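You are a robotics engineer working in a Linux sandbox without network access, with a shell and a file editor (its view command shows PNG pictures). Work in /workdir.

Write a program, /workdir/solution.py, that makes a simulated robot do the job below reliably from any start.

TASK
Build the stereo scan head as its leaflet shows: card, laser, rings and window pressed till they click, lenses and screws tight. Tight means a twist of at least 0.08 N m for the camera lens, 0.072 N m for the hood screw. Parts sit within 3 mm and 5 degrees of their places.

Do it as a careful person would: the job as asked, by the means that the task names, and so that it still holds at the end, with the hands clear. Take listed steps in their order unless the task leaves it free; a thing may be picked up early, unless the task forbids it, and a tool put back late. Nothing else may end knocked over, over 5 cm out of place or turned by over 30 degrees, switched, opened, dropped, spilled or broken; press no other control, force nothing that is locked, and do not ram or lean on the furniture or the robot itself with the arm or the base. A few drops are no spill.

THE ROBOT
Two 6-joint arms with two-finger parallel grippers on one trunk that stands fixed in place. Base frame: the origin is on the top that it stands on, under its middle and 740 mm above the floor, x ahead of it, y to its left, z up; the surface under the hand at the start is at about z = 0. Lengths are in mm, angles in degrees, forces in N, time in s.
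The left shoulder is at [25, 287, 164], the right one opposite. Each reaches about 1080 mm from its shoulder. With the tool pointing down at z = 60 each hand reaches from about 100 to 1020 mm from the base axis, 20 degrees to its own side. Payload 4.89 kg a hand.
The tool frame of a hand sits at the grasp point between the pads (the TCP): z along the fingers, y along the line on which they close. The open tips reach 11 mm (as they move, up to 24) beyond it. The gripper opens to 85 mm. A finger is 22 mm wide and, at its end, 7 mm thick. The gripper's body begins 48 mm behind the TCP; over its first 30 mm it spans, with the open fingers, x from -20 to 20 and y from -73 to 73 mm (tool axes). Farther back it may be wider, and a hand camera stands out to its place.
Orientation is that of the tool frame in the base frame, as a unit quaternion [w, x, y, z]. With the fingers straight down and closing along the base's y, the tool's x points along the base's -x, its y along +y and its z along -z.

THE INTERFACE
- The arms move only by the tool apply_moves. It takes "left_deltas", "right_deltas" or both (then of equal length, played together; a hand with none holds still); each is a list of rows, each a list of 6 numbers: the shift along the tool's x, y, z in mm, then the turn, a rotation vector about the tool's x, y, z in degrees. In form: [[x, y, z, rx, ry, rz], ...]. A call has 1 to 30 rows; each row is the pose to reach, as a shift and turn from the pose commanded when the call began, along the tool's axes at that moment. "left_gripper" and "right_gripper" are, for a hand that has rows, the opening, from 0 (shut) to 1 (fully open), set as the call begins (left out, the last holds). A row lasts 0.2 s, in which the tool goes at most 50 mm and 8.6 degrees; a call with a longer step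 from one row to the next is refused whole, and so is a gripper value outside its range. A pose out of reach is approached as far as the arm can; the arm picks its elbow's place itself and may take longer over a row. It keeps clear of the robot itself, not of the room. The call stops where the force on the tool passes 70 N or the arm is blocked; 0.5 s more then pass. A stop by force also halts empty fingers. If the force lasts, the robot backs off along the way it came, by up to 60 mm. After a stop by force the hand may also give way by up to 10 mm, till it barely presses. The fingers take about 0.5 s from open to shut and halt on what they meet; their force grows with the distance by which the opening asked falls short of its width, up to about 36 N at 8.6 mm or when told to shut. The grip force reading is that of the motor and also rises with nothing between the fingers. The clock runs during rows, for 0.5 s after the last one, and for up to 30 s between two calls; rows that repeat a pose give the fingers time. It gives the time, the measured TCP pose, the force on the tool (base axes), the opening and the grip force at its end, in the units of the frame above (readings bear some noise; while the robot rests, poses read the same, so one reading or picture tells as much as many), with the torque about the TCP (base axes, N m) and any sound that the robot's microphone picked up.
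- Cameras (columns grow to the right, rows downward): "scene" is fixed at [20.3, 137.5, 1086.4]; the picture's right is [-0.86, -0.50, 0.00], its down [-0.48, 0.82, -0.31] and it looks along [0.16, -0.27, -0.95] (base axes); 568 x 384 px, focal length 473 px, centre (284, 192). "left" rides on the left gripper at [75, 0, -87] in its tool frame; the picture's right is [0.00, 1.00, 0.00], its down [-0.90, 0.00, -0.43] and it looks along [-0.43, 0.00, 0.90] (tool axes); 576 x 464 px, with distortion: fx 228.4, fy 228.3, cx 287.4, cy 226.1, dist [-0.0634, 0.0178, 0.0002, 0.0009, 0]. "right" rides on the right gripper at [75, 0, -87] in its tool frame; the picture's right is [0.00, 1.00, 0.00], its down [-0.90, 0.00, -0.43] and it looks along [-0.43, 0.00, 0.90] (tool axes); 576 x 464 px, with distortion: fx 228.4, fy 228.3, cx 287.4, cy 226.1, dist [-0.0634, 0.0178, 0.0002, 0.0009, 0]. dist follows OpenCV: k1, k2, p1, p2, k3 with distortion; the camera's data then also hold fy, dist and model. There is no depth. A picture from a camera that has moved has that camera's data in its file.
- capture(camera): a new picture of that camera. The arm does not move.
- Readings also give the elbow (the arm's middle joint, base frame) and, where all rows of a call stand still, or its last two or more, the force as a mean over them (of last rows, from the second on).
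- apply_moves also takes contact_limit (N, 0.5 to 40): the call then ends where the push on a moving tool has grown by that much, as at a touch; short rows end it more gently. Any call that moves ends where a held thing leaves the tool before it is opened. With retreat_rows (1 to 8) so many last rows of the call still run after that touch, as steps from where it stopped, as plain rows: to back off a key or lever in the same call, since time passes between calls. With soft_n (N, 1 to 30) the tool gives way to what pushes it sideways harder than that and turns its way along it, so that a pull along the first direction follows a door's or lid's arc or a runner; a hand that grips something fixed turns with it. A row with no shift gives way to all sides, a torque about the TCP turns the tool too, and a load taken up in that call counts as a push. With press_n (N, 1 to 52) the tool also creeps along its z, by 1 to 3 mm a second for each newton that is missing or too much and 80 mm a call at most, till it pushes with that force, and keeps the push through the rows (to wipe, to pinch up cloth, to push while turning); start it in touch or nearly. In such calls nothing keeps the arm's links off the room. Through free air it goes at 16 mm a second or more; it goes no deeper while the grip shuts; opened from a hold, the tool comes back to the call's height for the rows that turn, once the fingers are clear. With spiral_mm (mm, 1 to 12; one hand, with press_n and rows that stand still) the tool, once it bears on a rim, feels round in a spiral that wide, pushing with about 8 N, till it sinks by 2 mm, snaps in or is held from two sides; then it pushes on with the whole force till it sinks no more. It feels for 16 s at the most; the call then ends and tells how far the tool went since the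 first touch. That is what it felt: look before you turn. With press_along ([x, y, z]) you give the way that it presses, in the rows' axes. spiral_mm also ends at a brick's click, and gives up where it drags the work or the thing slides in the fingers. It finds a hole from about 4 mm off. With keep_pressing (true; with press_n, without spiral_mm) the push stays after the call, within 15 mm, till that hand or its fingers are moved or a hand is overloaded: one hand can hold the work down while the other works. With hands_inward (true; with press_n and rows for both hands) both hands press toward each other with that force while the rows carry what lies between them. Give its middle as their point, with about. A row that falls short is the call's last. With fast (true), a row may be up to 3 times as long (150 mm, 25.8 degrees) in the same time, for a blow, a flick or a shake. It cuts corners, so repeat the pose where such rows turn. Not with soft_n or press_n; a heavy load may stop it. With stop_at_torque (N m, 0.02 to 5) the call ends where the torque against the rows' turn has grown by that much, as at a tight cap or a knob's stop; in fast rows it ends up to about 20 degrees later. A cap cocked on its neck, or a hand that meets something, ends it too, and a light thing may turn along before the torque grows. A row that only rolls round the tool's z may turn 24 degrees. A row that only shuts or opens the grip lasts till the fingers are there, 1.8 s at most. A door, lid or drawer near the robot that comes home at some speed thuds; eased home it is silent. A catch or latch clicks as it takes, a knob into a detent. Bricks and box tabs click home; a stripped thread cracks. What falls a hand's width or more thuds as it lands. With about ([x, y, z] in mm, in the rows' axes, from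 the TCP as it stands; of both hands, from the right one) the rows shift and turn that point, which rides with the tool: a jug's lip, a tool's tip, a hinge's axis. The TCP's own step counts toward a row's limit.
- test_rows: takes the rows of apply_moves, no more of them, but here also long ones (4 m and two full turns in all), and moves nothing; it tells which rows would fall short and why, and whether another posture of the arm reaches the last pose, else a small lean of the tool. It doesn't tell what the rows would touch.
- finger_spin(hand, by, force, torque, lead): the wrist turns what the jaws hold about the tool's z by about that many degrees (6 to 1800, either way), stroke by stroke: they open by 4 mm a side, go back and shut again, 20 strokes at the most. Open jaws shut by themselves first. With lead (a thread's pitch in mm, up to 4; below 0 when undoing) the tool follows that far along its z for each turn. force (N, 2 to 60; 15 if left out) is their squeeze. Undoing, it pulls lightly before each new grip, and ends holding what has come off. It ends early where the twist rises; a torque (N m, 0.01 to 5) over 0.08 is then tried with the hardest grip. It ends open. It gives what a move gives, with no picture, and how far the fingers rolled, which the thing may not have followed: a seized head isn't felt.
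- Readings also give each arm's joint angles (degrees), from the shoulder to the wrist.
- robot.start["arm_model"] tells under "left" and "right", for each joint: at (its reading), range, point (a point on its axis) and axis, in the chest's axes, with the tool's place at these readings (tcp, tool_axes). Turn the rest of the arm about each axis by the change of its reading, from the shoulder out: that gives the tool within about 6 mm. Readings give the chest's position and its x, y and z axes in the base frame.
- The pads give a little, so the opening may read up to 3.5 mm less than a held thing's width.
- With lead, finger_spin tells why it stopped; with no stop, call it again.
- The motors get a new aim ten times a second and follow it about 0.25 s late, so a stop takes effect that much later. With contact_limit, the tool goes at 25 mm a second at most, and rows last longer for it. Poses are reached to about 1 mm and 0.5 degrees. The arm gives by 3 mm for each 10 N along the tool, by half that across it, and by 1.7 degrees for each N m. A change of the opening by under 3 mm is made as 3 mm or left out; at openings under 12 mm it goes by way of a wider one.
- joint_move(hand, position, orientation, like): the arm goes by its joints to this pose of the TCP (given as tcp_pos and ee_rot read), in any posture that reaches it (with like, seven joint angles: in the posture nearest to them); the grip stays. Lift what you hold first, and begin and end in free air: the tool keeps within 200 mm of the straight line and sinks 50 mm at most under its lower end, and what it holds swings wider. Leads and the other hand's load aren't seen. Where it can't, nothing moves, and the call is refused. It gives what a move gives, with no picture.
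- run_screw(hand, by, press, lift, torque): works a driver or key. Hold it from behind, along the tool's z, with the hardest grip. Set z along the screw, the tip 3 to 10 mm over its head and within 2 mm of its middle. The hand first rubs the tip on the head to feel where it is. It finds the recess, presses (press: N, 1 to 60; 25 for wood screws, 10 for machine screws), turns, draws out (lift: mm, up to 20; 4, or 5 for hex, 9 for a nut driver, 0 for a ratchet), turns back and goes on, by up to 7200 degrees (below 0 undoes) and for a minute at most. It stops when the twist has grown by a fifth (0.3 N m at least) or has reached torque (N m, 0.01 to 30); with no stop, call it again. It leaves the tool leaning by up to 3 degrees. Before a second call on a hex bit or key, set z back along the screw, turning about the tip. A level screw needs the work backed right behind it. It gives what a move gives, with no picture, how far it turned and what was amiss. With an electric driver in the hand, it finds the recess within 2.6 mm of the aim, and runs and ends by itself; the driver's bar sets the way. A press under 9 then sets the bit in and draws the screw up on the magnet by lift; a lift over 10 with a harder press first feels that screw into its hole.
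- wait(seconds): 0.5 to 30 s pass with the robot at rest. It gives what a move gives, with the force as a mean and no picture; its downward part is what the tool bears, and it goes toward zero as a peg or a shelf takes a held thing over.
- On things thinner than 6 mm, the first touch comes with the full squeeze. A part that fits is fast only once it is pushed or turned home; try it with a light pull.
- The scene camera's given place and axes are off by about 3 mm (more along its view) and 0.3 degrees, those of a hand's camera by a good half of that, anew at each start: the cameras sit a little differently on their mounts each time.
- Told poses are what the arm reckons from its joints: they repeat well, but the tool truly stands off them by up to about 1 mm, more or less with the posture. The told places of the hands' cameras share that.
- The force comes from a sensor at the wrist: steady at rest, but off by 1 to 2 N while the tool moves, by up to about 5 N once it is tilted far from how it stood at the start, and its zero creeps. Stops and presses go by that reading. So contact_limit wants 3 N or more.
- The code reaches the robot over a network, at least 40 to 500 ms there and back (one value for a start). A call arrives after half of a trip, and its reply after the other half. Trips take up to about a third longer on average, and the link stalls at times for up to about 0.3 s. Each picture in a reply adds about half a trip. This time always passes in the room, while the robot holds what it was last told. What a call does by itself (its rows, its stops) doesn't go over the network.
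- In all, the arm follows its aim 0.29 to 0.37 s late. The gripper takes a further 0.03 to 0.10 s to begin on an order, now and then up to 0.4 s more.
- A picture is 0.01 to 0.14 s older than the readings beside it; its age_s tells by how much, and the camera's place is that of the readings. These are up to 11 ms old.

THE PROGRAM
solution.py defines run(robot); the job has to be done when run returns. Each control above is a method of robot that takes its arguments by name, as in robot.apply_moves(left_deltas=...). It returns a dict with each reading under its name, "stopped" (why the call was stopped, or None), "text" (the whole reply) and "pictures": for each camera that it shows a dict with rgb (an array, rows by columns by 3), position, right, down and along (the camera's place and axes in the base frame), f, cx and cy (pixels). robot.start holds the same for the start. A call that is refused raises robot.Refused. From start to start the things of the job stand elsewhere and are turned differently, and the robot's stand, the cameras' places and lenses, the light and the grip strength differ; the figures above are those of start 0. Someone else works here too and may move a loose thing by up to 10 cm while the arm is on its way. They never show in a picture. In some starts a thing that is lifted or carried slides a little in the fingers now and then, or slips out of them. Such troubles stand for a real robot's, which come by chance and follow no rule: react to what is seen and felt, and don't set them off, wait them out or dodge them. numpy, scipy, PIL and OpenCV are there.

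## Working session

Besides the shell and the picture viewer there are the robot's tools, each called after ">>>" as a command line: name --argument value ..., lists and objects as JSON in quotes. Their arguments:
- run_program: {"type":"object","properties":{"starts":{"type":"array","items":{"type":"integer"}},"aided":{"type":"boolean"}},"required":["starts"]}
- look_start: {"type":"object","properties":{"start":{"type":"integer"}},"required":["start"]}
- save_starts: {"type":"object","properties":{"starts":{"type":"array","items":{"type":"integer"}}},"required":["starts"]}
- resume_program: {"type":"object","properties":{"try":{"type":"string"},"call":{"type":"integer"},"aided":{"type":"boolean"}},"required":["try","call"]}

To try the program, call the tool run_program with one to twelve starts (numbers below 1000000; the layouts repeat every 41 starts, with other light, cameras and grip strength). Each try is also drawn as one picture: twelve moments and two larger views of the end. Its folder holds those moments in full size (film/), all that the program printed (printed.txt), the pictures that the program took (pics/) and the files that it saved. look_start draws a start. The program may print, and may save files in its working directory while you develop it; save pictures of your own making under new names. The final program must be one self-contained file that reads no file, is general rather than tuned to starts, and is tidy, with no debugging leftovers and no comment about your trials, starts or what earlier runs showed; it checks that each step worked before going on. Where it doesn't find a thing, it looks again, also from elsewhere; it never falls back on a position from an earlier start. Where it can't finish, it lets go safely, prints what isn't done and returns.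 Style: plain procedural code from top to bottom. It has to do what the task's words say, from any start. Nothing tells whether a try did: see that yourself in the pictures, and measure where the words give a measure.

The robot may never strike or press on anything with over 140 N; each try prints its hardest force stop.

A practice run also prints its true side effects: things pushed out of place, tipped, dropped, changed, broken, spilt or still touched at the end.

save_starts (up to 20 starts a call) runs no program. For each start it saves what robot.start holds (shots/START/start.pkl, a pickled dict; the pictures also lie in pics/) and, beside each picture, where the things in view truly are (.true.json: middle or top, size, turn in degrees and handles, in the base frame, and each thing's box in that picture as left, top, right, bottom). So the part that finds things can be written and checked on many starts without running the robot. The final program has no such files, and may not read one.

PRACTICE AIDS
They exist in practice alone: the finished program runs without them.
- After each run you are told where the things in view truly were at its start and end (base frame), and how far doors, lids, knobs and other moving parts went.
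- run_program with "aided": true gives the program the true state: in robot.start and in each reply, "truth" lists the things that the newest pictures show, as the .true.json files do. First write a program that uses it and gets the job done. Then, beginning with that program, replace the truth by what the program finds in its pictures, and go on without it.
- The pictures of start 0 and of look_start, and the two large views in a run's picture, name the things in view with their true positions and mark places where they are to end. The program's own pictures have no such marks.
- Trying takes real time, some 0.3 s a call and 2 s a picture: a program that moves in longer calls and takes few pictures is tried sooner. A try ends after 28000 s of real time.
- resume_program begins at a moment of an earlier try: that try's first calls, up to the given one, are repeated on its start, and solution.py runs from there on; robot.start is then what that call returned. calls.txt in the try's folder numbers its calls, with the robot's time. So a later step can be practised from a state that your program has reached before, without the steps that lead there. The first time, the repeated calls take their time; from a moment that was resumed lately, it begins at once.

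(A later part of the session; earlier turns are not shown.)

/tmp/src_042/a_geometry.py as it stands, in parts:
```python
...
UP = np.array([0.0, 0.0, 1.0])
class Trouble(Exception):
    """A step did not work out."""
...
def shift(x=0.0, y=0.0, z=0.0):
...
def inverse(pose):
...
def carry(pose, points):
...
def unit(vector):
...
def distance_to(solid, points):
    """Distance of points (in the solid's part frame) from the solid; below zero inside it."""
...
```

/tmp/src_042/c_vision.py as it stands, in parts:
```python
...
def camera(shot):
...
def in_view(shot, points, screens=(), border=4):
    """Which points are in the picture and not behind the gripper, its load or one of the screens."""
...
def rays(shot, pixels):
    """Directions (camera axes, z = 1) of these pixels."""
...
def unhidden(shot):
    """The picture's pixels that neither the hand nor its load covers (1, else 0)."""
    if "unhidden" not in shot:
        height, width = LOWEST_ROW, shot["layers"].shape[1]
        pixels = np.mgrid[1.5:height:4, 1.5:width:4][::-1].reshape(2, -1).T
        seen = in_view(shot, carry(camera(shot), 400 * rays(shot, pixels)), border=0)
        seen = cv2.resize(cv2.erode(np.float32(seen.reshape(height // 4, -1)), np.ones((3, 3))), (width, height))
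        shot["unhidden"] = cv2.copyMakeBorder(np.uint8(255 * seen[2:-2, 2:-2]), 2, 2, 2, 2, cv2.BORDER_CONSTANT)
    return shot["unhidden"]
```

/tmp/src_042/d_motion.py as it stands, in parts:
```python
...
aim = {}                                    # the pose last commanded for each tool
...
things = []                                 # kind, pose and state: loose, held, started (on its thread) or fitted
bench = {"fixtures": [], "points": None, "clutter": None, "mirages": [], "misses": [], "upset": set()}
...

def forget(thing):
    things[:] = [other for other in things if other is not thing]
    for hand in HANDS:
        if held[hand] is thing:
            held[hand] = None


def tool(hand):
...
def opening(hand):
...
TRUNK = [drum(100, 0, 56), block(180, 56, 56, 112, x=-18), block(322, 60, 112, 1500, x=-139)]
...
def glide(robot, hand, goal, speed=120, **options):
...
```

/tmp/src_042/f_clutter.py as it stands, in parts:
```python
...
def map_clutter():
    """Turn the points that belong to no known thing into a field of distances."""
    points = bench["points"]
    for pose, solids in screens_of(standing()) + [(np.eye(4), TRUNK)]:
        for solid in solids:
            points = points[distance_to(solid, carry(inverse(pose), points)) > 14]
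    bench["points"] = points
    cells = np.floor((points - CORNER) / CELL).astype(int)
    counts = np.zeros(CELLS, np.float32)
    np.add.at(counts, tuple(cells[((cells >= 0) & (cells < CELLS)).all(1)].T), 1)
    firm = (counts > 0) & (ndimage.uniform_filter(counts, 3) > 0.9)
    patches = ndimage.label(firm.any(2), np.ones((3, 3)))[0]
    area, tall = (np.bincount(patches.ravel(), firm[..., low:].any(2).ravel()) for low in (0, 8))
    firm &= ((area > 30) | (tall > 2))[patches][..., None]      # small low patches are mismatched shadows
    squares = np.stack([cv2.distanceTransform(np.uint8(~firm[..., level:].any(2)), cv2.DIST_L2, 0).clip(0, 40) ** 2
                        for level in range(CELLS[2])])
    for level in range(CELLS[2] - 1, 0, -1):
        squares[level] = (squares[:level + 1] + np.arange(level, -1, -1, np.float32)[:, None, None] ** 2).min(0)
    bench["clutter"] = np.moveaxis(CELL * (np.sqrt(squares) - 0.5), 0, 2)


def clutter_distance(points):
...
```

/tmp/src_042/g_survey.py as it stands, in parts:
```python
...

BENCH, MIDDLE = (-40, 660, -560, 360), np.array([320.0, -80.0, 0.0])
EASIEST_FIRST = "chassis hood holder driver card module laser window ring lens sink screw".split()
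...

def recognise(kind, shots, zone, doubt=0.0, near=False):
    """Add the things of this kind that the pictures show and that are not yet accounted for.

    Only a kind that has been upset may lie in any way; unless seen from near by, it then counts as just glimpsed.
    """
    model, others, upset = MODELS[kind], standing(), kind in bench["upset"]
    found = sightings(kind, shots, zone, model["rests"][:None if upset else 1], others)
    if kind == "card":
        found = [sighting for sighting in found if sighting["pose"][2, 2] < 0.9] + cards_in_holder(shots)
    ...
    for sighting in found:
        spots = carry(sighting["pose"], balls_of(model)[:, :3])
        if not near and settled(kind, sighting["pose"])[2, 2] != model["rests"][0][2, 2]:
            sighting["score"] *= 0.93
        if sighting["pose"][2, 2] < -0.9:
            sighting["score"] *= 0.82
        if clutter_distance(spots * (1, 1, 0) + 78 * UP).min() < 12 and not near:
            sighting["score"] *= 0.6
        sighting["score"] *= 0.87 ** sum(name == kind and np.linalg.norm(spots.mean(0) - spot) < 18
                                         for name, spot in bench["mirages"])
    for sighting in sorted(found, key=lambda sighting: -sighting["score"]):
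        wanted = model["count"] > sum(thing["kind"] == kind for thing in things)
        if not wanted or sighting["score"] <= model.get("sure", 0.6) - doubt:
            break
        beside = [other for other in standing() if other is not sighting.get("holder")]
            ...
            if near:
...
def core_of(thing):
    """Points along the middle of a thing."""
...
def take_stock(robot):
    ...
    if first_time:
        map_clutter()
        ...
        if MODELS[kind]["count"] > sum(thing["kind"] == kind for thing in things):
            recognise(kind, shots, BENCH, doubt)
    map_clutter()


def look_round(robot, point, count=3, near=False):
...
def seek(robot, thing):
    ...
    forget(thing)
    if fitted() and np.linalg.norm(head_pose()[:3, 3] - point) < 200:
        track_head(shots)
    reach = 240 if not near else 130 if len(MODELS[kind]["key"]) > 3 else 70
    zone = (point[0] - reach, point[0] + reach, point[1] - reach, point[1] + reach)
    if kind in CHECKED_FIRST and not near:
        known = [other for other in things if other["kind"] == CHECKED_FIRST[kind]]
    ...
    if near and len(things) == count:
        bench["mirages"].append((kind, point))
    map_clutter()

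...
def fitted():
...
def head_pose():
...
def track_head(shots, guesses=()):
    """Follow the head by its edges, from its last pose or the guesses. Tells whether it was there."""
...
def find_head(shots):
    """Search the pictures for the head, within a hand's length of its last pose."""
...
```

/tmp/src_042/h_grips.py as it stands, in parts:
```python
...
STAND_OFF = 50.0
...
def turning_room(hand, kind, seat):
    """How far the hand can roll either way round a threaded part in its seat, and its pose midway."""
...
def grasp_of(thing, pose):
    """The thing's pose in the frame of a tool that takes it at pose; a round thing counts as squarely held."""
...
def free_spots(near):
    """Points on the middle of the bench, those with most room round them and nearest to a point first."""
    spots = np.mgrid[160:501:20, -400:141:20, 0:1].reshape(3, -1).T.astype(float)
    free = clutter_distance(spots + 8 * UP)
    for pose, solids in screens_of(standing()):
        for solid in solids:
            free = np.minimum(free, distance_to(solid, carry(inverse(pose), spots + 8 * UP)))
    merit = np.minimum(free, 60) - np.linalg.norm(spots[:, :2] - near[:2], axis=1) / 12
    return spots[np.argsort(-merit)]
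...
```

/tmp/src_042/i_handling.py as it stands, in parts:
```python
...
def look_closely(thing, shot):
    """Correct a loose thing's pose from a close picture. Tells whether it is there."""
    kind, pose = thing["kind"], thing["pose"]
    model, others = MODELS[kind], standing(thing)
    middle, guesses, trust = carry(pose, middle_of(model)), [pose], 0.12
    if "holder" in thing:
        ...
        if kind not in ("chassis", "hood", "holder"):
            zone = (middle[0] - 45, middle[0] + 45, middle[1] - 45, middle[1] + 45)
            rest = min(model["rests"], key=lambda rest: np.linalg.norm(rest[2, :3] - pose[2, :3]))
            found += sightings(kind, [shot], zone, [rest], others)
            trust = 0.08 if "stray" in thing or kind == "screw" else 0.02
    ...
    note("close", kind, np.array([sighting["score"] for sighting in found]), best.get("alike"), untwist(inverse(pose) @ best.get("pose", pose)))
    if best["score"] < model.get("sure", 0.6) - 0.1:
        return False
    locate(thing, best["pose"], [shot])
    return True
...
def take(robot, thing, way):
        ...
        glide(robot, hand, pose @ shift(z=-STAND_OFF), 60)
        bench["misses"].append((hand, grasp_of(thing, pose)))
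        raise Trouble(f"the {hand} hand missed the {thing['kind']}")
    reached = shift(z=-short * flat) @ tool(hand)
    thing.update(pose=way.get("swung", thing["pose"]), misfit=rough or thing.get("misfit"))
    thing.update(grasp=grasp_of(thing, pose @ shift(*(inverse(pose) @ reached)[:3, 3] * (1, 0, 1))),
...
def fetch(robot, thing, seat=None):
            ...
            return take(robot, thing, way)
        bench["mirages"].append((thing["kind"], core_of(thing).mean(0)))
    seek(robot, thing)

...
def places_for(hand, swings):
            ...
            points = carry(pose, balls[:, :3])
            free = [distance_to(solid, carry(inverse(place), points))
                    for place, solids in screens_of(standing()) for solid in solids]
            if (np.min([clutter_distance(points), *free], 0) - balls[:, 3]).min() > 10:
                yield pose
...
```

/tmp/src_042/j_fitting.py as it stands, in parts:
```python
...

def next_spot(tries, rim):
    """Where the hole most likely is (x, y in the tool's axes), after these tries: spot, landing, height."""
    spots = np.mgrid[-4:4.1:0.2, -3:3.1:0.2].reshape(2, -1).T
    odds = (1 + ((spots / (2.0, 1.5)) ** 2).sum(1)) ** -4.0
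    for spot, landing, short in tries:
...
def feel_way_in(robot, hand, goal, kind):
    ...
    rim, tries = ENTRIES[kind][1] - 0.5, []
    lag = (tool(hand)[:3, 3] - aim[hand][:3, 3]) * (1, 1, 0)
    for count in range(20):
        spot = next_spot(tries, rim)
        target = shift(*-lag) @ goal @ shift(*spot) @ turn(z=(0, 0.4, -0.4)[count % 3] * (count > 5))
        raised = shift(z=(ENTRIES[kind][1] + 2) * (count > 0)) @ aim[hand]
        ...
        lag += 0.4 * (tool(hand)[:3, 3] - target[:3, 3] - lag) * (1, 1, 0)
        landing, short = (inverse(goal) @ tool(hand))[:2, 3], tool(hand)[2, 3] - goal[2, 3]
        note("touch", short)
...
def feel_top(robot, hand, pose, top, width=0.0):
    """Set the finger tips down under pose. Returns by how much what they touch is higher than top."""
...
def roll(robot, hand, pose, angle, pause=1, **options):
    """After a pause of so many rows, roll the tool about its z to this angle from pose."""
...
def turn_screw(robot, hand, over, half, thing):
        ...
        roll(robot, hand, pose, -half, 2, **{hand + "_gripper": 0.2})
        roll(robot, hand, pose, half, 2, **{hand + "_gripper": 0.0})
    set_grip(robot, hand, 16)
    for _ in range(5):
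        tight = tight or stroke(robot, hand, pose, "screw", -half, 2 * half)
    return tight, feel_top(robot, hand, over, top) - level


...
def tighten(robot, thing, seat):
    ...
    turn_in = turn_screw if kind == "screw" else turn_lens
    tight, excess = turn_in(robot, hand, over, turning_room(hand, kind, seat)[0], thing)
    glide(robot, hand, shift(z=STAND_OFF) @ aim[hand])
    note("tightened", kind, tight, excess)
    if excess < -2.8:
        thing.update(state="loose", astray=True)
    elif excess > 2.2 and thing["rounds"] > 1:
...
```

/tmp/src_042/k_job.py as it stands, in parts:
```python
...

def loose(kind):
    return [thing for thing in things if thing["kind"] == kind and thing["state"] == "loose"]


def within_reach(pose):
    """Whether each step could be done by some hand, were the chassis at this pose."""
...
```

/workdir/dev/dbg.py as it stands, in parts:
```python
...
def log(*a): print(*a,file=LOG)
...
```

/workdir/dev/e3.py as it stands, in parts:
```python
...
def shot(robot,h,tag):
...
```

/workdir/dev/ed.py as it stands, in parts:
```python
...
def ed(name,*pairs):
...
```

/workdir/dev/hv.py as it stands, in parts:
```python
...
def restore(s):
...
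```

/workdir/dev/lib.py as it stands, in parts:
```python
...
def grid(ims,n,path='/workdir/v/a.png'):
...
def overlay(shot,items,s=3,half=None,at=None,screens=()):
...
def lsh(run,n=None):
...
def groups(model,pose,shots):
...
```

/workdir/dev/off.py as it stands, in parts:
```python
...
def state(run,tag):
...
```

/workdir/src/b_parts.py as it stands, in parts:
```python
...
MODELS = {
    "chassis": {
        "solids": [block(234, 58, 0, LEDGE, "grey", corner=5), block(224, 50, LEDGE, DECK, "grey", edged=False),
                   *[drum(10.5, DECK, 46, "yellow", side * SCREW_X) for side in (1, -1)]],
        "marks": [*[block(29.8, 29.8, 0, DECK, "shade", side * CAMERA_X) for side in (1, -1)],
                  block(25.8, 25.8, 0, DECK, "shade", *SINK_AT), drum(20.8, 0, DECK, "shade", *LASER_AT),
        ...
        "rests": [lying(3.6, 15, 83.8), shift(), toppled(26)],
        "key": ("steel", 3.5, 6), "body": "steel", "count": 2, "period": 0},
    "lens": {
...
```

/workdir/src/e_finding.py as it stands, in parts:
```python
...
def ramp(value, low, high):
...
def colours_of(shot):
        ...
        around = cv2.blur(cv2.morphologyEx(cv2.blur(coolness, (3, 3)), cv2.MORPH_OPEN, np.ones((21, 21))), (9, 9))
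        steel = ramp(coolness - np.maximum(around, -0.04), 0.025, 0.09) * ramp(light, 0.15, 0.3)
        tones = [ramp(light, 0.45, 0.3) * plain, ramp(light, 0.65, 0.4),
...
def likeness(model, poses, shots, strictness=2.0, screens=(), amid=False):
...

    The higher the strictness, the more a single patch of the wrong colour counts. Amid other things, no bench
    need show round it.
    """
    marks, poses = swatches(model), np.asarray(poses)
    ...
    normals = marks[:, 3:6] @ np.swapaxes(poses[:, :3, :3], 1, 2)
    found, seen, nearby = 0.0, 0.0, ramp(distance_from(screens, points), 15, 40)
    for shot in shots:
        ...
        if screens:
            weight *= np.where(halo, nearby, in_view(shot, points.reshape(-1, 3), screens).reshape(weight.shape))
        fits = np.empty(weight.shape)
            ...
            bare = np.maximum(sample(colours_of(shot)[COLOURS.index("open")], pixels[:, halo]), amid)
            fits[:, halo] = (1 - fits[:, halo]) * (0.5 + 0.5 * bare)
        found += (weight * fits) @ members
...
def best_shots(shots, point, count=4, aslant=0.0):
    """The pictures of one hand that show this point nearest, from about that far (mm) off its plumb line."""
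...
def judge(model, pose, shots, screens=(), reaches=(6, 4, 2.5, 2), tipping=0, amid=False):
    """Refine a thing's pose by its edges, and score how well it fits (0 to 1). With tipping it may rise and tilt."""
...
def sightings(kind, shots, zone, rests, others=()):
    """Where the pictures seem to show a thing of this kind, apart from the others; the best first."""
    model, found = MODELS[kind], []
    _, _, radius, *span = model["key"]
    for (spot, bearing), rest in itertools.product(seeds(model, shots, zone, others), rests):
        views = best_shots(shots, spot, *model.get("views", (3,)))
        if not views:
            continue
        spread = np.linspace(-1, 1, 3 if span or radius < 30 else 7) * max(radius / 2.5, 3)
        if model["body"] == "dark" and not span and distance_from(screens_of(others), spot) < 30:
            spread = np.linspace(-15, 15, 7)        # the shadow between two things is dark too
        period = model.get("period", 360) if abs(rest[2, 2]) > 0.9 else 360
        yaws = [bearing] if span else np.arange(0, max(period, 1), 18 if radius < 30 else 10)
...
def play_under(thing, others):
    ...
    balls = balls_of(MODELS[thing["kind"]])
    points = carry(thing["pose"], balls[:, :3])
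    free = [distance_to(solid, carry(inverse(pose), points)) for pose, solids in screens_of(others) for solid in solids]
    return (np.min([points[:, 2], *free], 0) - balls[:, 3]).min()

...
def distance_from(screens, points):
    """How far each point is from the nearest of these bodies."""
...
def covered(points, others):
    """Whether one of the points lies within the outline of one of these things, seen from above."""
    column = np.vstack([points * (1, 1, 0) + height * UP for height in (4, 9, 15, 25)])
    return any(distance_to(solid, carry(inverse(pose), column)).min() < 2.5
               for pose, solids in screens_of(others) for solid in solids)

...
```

```bash
cd /workdir; python3 - <<'E'
exec(open('/workdir/dev/ed.py').read())
ed('e_finding.py',
'''        spread = np.linspace(-1, 1, 3 if span or radius < 30 else 7) * max(radius / 2.5, 3)
        if model["body"] == "dark" and not span and distance_from(screens_of(others), spot) < 30:
            spread = np.linspace(-15, 15, 7)        # the shadow between two things is dark too
''','',
'''    _, _, radius, *span = model["key"]
    for (spot''','''    _, _, radius, *span = model["key"]
    spread = np.linspace(-1, 1, 3 if span or radius < 30 else 7) * max(radius / 2.5, 3)
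    for (spot''',
'''    The higher the strictness, the more a single patch of the wrong colour counts. Amid other things, no bench
    need show round it.
''','''    The higher the strictness, the more a single patch of the wrong colour counts. Amid other things, no bench
    need show round it; close to the screens, where shadows are deep, its halo does not count at all.
''',
'''    found, seen, nearby = 0.0, 0.0, ramp(''','''    found, seen, apart = 0.0, 0.0, ramp(''','np.where(halo, nearby,','np.where(halo, apart,',
'''    points = carry(thing["pose"], balls[:, :3])
    free = [distance_to(solid, carry(inverse(pose), points)) for pose, solids in screens_of(others) for solid in solids]
    return (np.min([points[:, 2], *free], 0) - balls[:, 3]).min()''','''    points = carry(thing["pose"], balls[:, :3])
    return (np.minimum(points[:, 2], distance_from(screens_of(others), points)) - balls[:, 3]).min()''',
'''    return any(distance_to(solid, carry(inverse(pose), column)).min() < 2.5
               for pose, solids in screens_of(others) for solid in solids)''','''    return distance_from(screens_of(others), column).min() < 2.5''')
ed('f_clutter.py','''    points = bench["points"]
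    for pose, solids in screens_of(standing()) + [(np.eye(4), TRUNK)]:
        for solid in solids:
            points = points[distance_to(solid, carry(inverse(pose), points)) > 14]
    bench["points"] = points
''','''    points = bench["points"]
    points = bench["points"] = points[distance_from(screens_of(standing()) + [(np.eye(4), TRUNK)], points) > 14]
''')
ed('h_grips.py','''    free = clutter_distance(spots + 8 * UP)
    for pose, solids in screens_of(standing()):
        for solid in solids:
            free = np.minimum(free, distance_to(solid, carry(inverse(pose), spots + 8 * UP)))
''','''    free = np.minimum(clutter_distance(spots + 8 * UP), distance_from(screens_of(standing()), spots + 8 * UP))
''')
ed('i_handling.py','''            free = [distance_to(solid, carry(inverse(place), points))
                    for place, solids in screens_of(standing()) for solid in solids]
            if (np.min([clutter_distance(points), *free], 0) - balls[:, 3]).min() > 10:''','''            free = np.minimum(clutter_distance(points), distance_from(screens_of(standing()), points))
            if (free - balls[:, 3]).min() > 10:''')
E
ls dev
```

```text
base0.py
build
ck.py
dbg.py
dr.py
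drive.py
dv.py
e1.py
e2.py
e3.py
ed.py
f.sh
full.py
he.py
header.txt
hv.py
lg
lib.py
m1.py
m10.pkl
m2.py
m3.py
m4.py
m8.pkl
m8b.pkl
mk
off.py
p1.py
p2.py
p3.py
rep
show.py
sim.py
sl.py
sm
stock.py
survey0.py
t.py
t1.py
t10.py
t11.py
t2.py
t3.py
t4.py
t5.py
t6.py
t7.py
t8.py
t9.py
ts.py
vw.py
wu.py
x1.py
x2.py
x3.py
x4.py
x5.py
x6.py
```

```bash
cd /workdir; cat > dev/au.py <<'E'
"""audit of group fits in close looks"""
exec(open('/workdir/dev/hv.py').read().split("if __name__")[0])
import collections
G=collections.defaultdict(lambda:collections.defaultdict(list)); SC=collections.defaultdict(list)
for d in sorted(sum([glob.glob(f'/workdir/runs/{r}_*') for r in sys.argv[1].split(',')],[])):
    L=open(d+'/log.txt').read().split('\n')
    for i,l in enumerate(L):
        m=re.match(r'  > close (\w+) \[([^\]]*)',l)
        if not m or max(map(float,m[2].split()))<0.55 or ' snap ' not in L[i-1]: continue
        n=int(L[i-1].split()[0][1:]); k=m[1]
        if 'start41' in d and n>410: continue
        s=lsh(d.split('/')[-1],[n])[0]; restore(s); M=MODELS[k]
        c=[t for t in things if t['kind']==k and t['state']=='loose']
        me=min(c,key=lambda t:np.linalg.norm(t['pose'][:3,3]-s['tool'][:3,3])); j=judge(M,me['pose'],[s],screens_of(standing(me)))
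        if j['share']<0.55: continue
        SC[k].append((j['score'],j['alike'],j['share']))
        for g in groups(M,j['pose'],[s]).split():
            a=re.match(r'(-?\d+:[a-z]+)([\d.]+)/(\d+)',g); G[k][a[1]].append((float(a[2]),int(a[3])))
for k in G:
    print(k,len(SC[k]),'p10',np.percentile(SC[k],10,axis=0),'p50',np.median(SC[k],0))
    print('   ',' '.join(f"{g} {np.percentile(np.array(v)[:,0],15):.2f}/{np.median(np.array(v)[:,0]):.2f}({np.median(np.array(v)[:,1]):.0f})" for g,v in G[k].items() if np.percentile(np.array(v)[:,0],15)<0.75))
E
python3 dev/au.py 039,042
```

```text
chassis 30 p10 [0.86 0.4  0.95] p50 [0.95 0.75 0.99]
    -5:grey 0.46/0.54(17) -4:grey 0.54/0.74(7) -2:grey 0.74/0.84(23) -1:grey 0.37/0.73(9) 0:grey 0.28/0.90(1)
holder 22 p10 [0.86 0.82 0.84] p50 [0.89 0.86 0.94]
    -5:slate 0.72/0.82(18) -1:slate 0.70/0.77(17)
sink 32 p10 [0.77 0.77 0.74] p50 [0.84 0.82 0.84]
    -5:copper 0.54/0.61(13) -2:copper 0.58/0.60(13) 0:copper 0.70/0.87(13)
laser 29 p10 [0.82 0.85 0.77] p50 [0.89 0.91 0.86]
    1:yellow 0.68/0.80(23)
module 47 p10 [0.78 0.75 0.8 ] p50 [0.85 0.79 0.92]
    -4:red 0.44/0.99(12) -2:red 0.63/1.00(23) -1:red 0.53/0.97(13) 0:red 0.64/0.87(6) 1:steel 0.63/0.75(32)
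hood 22 p10 [0.92 0.95 0.86] p50 [0.94 0.99 0.92]
    
screw 53 p10 [0.69 0.77 0.58] p50 [0.79 0.91 0.7 ]
    1:steel 0.63/0.79(14) -1:steel 0.47/0.91(13)
lens 40 p10 [0.75 0.69 0.83] p50 [0.85 0.86 0.87]
    -6:dark 0.67/0.95(16) -5:dark 0.51/0.97(17) -2:dark 0.63/1.00(12) -1:dark 0.14/0.51(4)
ring 36 p10 [0.74 0.81 0.66] p50 [0.79 0.9  0.7 ]
    0:dark 0.64/0.70(19)
window 22 p10 [0.78 0.69 0.88] p50 [0.91 0.89 0.93]
    -5:blue 0.65/0.88(20) -4:blue 0.73/0.90(19)
```

```bash
cd /workdir; python3 - <<'E'
exec(open('/workdir/dev/ed.py').read())
ed('g_survey.py','BENCH, MIDDLE = (-40, 660','BENCH, MIDDLE = (-60, 660',
'''def recognise(kind, shots''','''def zone_round(point, reach):
    """The part of the bench (x0, x1, y0, y1) within that reach of a point."""
    low, high = np.reshape(BENCH, (2, 2)).T
    middle = np.clip(point[:2], low, high)
    return np.c_[np.maximum(middle - reach, low), np.minimum(middle + reach, high)].ravel()


def mirages_at(thing):
    """How often such a thing has been seen at this place and then not found there."""
    middle = core_of(thing).mean(0)
    return sum(kind == thing["kind"] and np.linalg.norm(middle - spot) < 18 for kind, spot in bench["mirages"])


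def mistrust(thing):
    bench["mirages"].append((thing["kind"], core_of(thing).mean(0)))


def recognise(kind, shots''',
'''        sighting["score"] *= 0.87 ** sum(name == kind and np.linalg.norm(spots.mean(0) - spot) < 18
                                         for name, spot in bench["mirages"])
''','''        sighting["score"] *= 0.87 ** mirages_at(sighting)
''',
'''            recognise(kind, shots, BENCH, doubt)
    map_clutter()
''','''            recognise(kind, shots, BENCH, doubt)
    bench["mirages"] = [(kind, spot) for kind, spot in bench["mirages"] if loose(kind)]    # else start afresh
    map_clutter()
''',
'''    if fitted() and np.linalg.norm(head_pose()[:3, 3] - point) < 200:
        track_head(shots)
    reach = 240 if not near else 130 if len(MODELS[kind]["key"]) > 3 else 70
    zone = (point[0] - reach, point[0] + reach, point[1] - reach, point[1] + reach)
''','''    if fitted() and np.linalg.norm(head_pose()[:3, 3] - point) < 200 and not track_head(shots):
        find_head(shots)
    zone = zone_round(point, 240 if not near else 130 if len(MODELS[kind]["key"]) > 3 else 70)
''',
'''        bench["mirages"].append((kind, point))
''','''        mistrust(thing)
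''')
ed('k_job.py','''def loose(kind):
    return [thing for thing in things if thing["kind"] == kind and thing["state"] == "loose"]


''','')
ed('d_motion.py','''def forget(thing):''','''def loose(kind):
    return [thing for thing in things if thing["kind"] == kind and thing["state"] == "loose"]


def forget(thing):''')
ed('i_handling.py','''    """Correct a loose thing's pose from a close picture. Tells whether it is there."""''',
'''    """Correct a loose thing's pose from a close picture. Tells whether it is there.

    Where it has been doubted before and then seen again from other sides, a faint likeness is enough.
    """''',
'''            zone = (middle[0] - 45, middle[0] + 45, middle[1] - 45, middle[1] + 45)
''','','sightings(kind, [shot], zone, [rest], others)','sightings(kind, [shot], zone_round(middle, 45), [rest], others)',
'''    if best["score"] < model.get("sure", 0.6) - 0.1:
        return False
''','''    if best["score"] < model.get("sure", 0.6) - 0.1:
        return found[0]["score"] > 0.27 and mirages_at(thing) > 0
''',
'''        bench["misses"].append((hand, grasp_of(thing, pose)))
        raise Trouble(f"the {hand} hand missed''','''        bench["misses"].append((hand, grasp_of(thing, pose)))
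        if mirages_at(thing):
            mistrust(thing)
        raise Trouble(f"the {hand} hand missed''',
'''        bench["mirages"].append((thing["kind"], core_of(thing).mean(0)))
''','''        mistrust(thing)
''')
ed('j_fitting.py','''def next_spot(tries, rim):
    """Where the hole most likely is (x, y in the tool's axes), after these tries: spot, landing, height."""
    spots = np.mgrid[-4:4.1:0.2, -3:3.1:0.2].reshape(2, -1).T
    odds = (1 + ((spots / (2.0, 1.5)) ** 2).sum(1)) ** -4.0''','''def next_spot(tries, rim, slant):
    """Where the hole most likely is (along and across the pads), after these tries: spot, landing, height."""
    spots = np.mgrid[-5:5.1:0.2, -3:3.1:0.2].reshape(2, -1).T
    odds = (1 + ((spots / (2.0 + 1.5 * slant, 1.5)) ** 2).sum(1)) ** -4.0''',
'''    lag = (tool(hand)[:3, 3] - aim[hand][:3, 3]) * (1, 1, 0)
''','''    lag = (tool(hand)[:3, 3] - aim[hand][:3, 3]) * (1, 1, 0)
    level = np.array([np.cross(UP, goal[:3, 1]), goal[:3, 1]]) * (1, 1, 0)
''',
'''        spot = next_spot(tries, rim)
        target = shift(*-lag) @ goal @ shift(*spot) @ turn''','''        spot = next_spot(tries, rim, abs(goal[2, 0]))
        target = shift(*spot @ level - lag) @ goal @ turn''',
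'''(inverse(goal) @ tool(hand))[:2, 3], tool(hand)[2, 3] - goal[2, 3]''','''level @ (tool(hand) - goal)[:3, 3], tool(hand)[2, 3] - goal[2, 3]''',
'''        roll(robot, hand, pose, half, 2, **{hand + "_gripper": 0.0})
''','''        roll(robot, hand, pose, half, 2, **{hand + "_gripper": 0.0})
        if opening(hand) < 5:
            raise Trouble("the fingers have slid off the screw")
''',
'''    return tight, feel_top(robot, hand, over, top) - level
''','''    excess = feel_top(robot, hand, over, top) - level
    if excess < -2.8:
        raise Trouble("the screw is no longer under the fingers")
    return tight, excess
''',
'''    tight, excess = turn_in(robot, hand, over, turning_room(hand, kind, seat)[0], thing)
    glide(robot, hand, shift(z=STAND_OFF) @ aim[hand])
''','''    try:
        tight, excess = turn_in(robot, hand, over, turning_room(hand, kind, seat)[0], thing)
    finally:
        glide(robot, hand, shift(z=STAND_OFF) @ aim[hand])
''')
E
grep -n "_gripper\": 0.0" -B3 -A3 src/j_fitting.py; grep -h "'right_gripper': 0.0\|'left_gripper': 0.0" runs/042_*/log.txt runs/039_*/log.txt | grep "deltas': [4-7]," | sed 's/.* w\([0-9.]*\) .*/\1/' | sort -n | uniq -c
```

```text
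178-    pose = frame((*over[:2, 3], tool(hand)[2, 3] + 0.5), over[:3, :3])
179-    for _ in range(int((max(excess - level + 0.2, 0) / SCREW_PITCH * 360 + 480) / (2 * half))):
180-        roll(robot, hand, pose, -half, 2, **{hand + "_gripper": 0.2})
181:        roll(robot, hand, pose, half, 2, **{hand + "_gripper": 0.0})
182-        if opening(hand) < 5:
183-            raise Trouble("the fingers have slid off the screw")
184-    set_grip(robot, hand, 16)
     19 0.0
      2 8.3
     15 8.4
    236 8.7
   1025 8.8
    198 8.9
     39 9.1
     71 9.2
```

```bash
cd /workdir; dev/mk 2400
cat > dev/t1.py <<'E'
exec(open('/workdir/dev/off.py').read()); exec(open('/workdir/dev/hv.py').read().split("if __name__")[0].split('\n',1)[1])
state('042_start41',7); bench['mirages']=[]
s=lsh('042_start41',[404])[0]; restore(s); t=loose('screw')[0]
print(look_closely(t,s)); mistrust(t); print(mirages_at(t),look_closely(t,s),zone_round(np.array([20,-500,3.]),240))
S=lsh('042_start41',[408,410,413]); forget(t); recognise('screw',S,zone_round(t['pose'][:3,3],240),0.13)
print(next_spot([],21.5,0.7),[np.round(next_spot([(np.zeros(2),np.zeros(2),22)]*2,21.5,s),1) for s in(0,0.7)])
map_clutter(); print(free_spots(MIDDLE)[:2])
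E
python3 dev/t1.py; rm -rf runs/03[0-8]_*/sh runs/040_*/sh; df -h . | tail -1
```

```text
ok
  > close screw [0.4  0.35 0.39 0.28 0.21 0.19] 0.44 [ 0.3  -1.45  2.74 -2.56  0.    0.28]
False
  > close screw [0.4  0.35 0.39 0.28 0.21 0.19] 0.44 [ 0.3  -1.45  2.74 -2.56  0.    0.28]
1 True [ -60.  260. -560. -260.]
  > found screw 0.52 [ 229.02 -471.86    1.98] [ 0.8  -0.59  0.11] False [0. 0.]
[0. 0.] [array([0.8, 0. ]), array([-1.,  0.])]
[[ 360.  -40.    0.]
 [ 340. -100.    0.]]
/dev/vda        252G   25G   57G  31% /
```

```bash
cd /workdir; cat > dev/t1.py <<'E'
exec(open('/workdir/dev/off.py').read()); exec(open('/workdir/dev/hv.py').read().split("if __name__")[0].split('\n',1)[1])
state('042_start41',7); bench['mirages']=[]; M=MODELS['screw']; ims=[]
for ns in ([396,398,401],[408,410,413],[422,424,426]):
    S=lsh('042_start41',ns); restore(S[0]); t=loose('screw')[0]; forget(t)
    for f in sightings('screw',S,zone_round(t['pose'][:3,3],240),M['rests'][:1],standing())[:3]:
        V=best_shots(S,f['pose'][:3,3],3); print(ns,round(f['score'],2),round(f['alike'],2),round(f['share'],2),f['pose'][:2,3],[(v['n'],int(np.linalg.norm(camera(v)[:3,3]-f['pose'][:3,3]))) for v in V])
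        ims.append(np.vstack([overlay(V[0],[(M,f['pose'])],s=3,half=(25,25)),overlay(V[-1],[],s=3,half=(25,25),at=f['pose'][:3,3])]))
grid(ims,9)
E
python3 dev/t1.py
```

```text
[396, 398, 401] 0.64 0.66 0.61 [  21.8 -251.7] [(398, 261), (401, 262), (396, 262)]
[396, 398, 401] 0.53 0.66 0.42 [ 261.54 -495.29] [(398, 420)]
[396, 398, 401] 0.48 0.54 0.42 [ 116.79 -368.53] [(401, 272), (396, 280), (398, 293)]
[408, 410, 413] 0.54 0.69 0.42 [ 256.3  -495.18] [(410, 417)]
[408, 410, 413] 0.53 0.52 0.54 [  21.84 -251.64] [(410, 261), (413, 262), (408, 263)]
[408, 410, 413] 0.52 0.66 0.41 [ 229.02 -471.86] [(410, 390)]
[422, 424, 426] 0.55 0.56 0.54 [ 186.3  -538.84] [(426, 297), (422, 309)]
[422, 424, 426] 0.53 0.51 0.54 [ 317.06 -537.7 ] [(424, 298), (422, 321)]
[422, 424, 426] 0.52 0.52 0.53 [ 336.35 -538.11] [(424, 304), (422, 327)]
```

View /workdir/v/a.png

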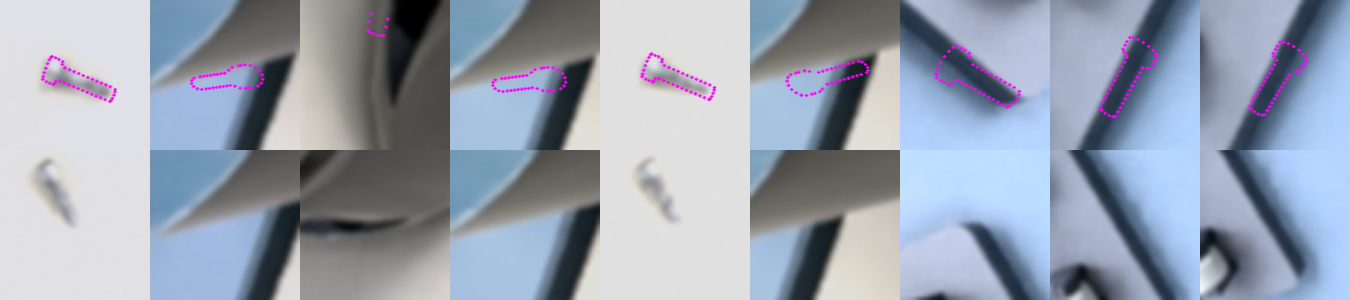

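```bash
cd /workdir; cat > dev/sv.py <<'E'
"""score real and best false sightings in first surveys: sv.py RUNS kinds"""
exec(open('/workdir/dev/hv.py').read().split("if __name__")[0])
if os.environ.get('X'): exec(os.environ['X'])
import collections
R=collections.defaultdict(list); F=collections.defaultdict(list); kinds=sys.argv[2].split(',')
for d in sorted(sum([glob.glob(f'/workdir/runs/{r}_*') for r in sys.argv[1].split(',')],[]))[int(os.environ.get('H',0))::2]:
    fs=sorted(glob.glob(d+'/sh/*.pkl')); A=[pickle.load(open(f,'rb')) for f in fs[:37]]
    i=next(i for i,s in enumerate(A) if s['by'] not in('survey','calibrate')); restore(A[i]); shots=[s for s in A[:i] if s['by']=='survey' and s['tool'][2,2]<-0.95]
    known=things[:]
    for k in kinds:
        things[:]=[t for t in known if EASIEST_FIRST.index(t['kind'])<EASIEST_FIRST.index(k)]
        found=sightings(k,shots,BENCH,MODELS[k]['rests'][:1],standing()); real=[core_of(t).mean(0) for t in known if t['kind']==k]
        for p in real: R[k].append(max([f['score'] for f in found if np.linalg.norm(core_of(f).mean(0)-p)<12],default=0))
        F[k].append(max([f['score'] for f in found if all(np.linalg.norm(core_of(f).mean(0)-p)>25 for p in real) and not covered(core_of(f),standing())],default=0))
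for k in kinds: print(k,'real',np.sort(R[k])[:7],np.median(R[k]).round(2),'false',np.sort(F[k])[::-1][:8])
E
time (for h in 0 1; do H=$h python3 dev/sv.py 039,042 screw > /tmp/o$h & done; wait); cat /tmp/o0 /tmp/o1
python3 - <<'E'
exec(open('/workdir/dev/ed.py').read())
ed('c_vision.py','''    """The picture's pixels that neither the hand nor its load covers (1, else 0)."""''','''    """The picture's pixels that neither the hand, its load nor the arms cover (1, else 0)."""''',
'''        seen = in_view(shot, carry(camera(shot), 400 * rays(shot, pixels)), border=0)
''','''        eye, ways = camera(shot)[:3, 3], unit(rays(shot, pixels)) @ camera(shot)[:3, :3].T
        seen = in_view(shot, eye + 400 * ways, border=0)
        for centres, radii in shot["arms"]:
            links, radii = centres[0][radii > 45] - eye, radii[radii > 45] - 4
            seen &= (np.maximum(ways @ links.T, 0) ** 2 < (links ** 2).sum(1) - radii ** 2).all(1)
''')
ed('e_finding.py','''(0.5 + 0.5 * bare)''','''(1 - model.get("on bare bench", 0.5) * (1 - bare))''',
'''steel = ramp(coolness - np.maximum(around, -0.04), 0.025, 0.09) * ramp(light, 0.15, 0.3)''','''washed_out = 1 + 0.5 * ramp(light, 0.6, 0.85)
        steel = ramp(washed_out * (coolness - np.maximum(around, -0.04)), 0.025, 0.09) * ramp(light, 0.15, 0.3)''')
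ed('b_parts.py','''"body": "steel", "count": 2, "period": 0},''','''"body": "steel", "count": 2, "period": 0, "on bare bench": 0.8},''')
E
for h in 0 1; do H=$h python3 dev/sv.py 039,042 screw > /tmp/o$h & done; wait; cat /tmp/o0 /tmp/o1; python3 dev/t1.py
```

```text
screw real [0.71 0.72 0.79 0.8  0.83 0.83 0.83] 0.85 false [0.7  0.66 0.64 0.63 0.62 0.62 0.61 0.58]
screw real [0.73 0.75 0.78 0.79 0.79 0.8  0.8 ] 0.82 false [0.73 0.72 0.71 0.66 0.65 0.63 0.62 0.61]
screw real [0.74 0.74 0.79 0.81 0.83 0.84 0.84] 0.86 false [0.7  0.69 0.65 0.63 0.62 0.62 0.6  0.59]
screw real [0.73 0.77 0.78 0.8  0.81 0.82 0.82] 0.83 false [0.8  0.71 0.69 0.67 0.64 0.64 0.64 0.63]
[396, 398, 401] 0.7 0.8 0.61 [  21.8 -251.7] [(398, 261), (401, 262), (396, 262)]
[396, 398, 401] 0.5 0.66 0.38 [  27.81 -366.31] [(398, 267)]
[396, 398, 401] 0.47 0.38 0.59 [ 129.87 -388.21] []
real	0m59.528s
user	1m51.065s
sys	0m1.714s
Traceback (most recent call last):
  File "/workdir/dev/t1.py", line 7, in <module>
    ims.append(np.vstack([overlay(V[0],[(M,f['pose'])],s=3,half=(25,25)),overlay(V[-1],[],s=3,half=(25,25),at=f['pose'][:3,3])]))
                                  ~^^^
IndexError: list index out of range
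```

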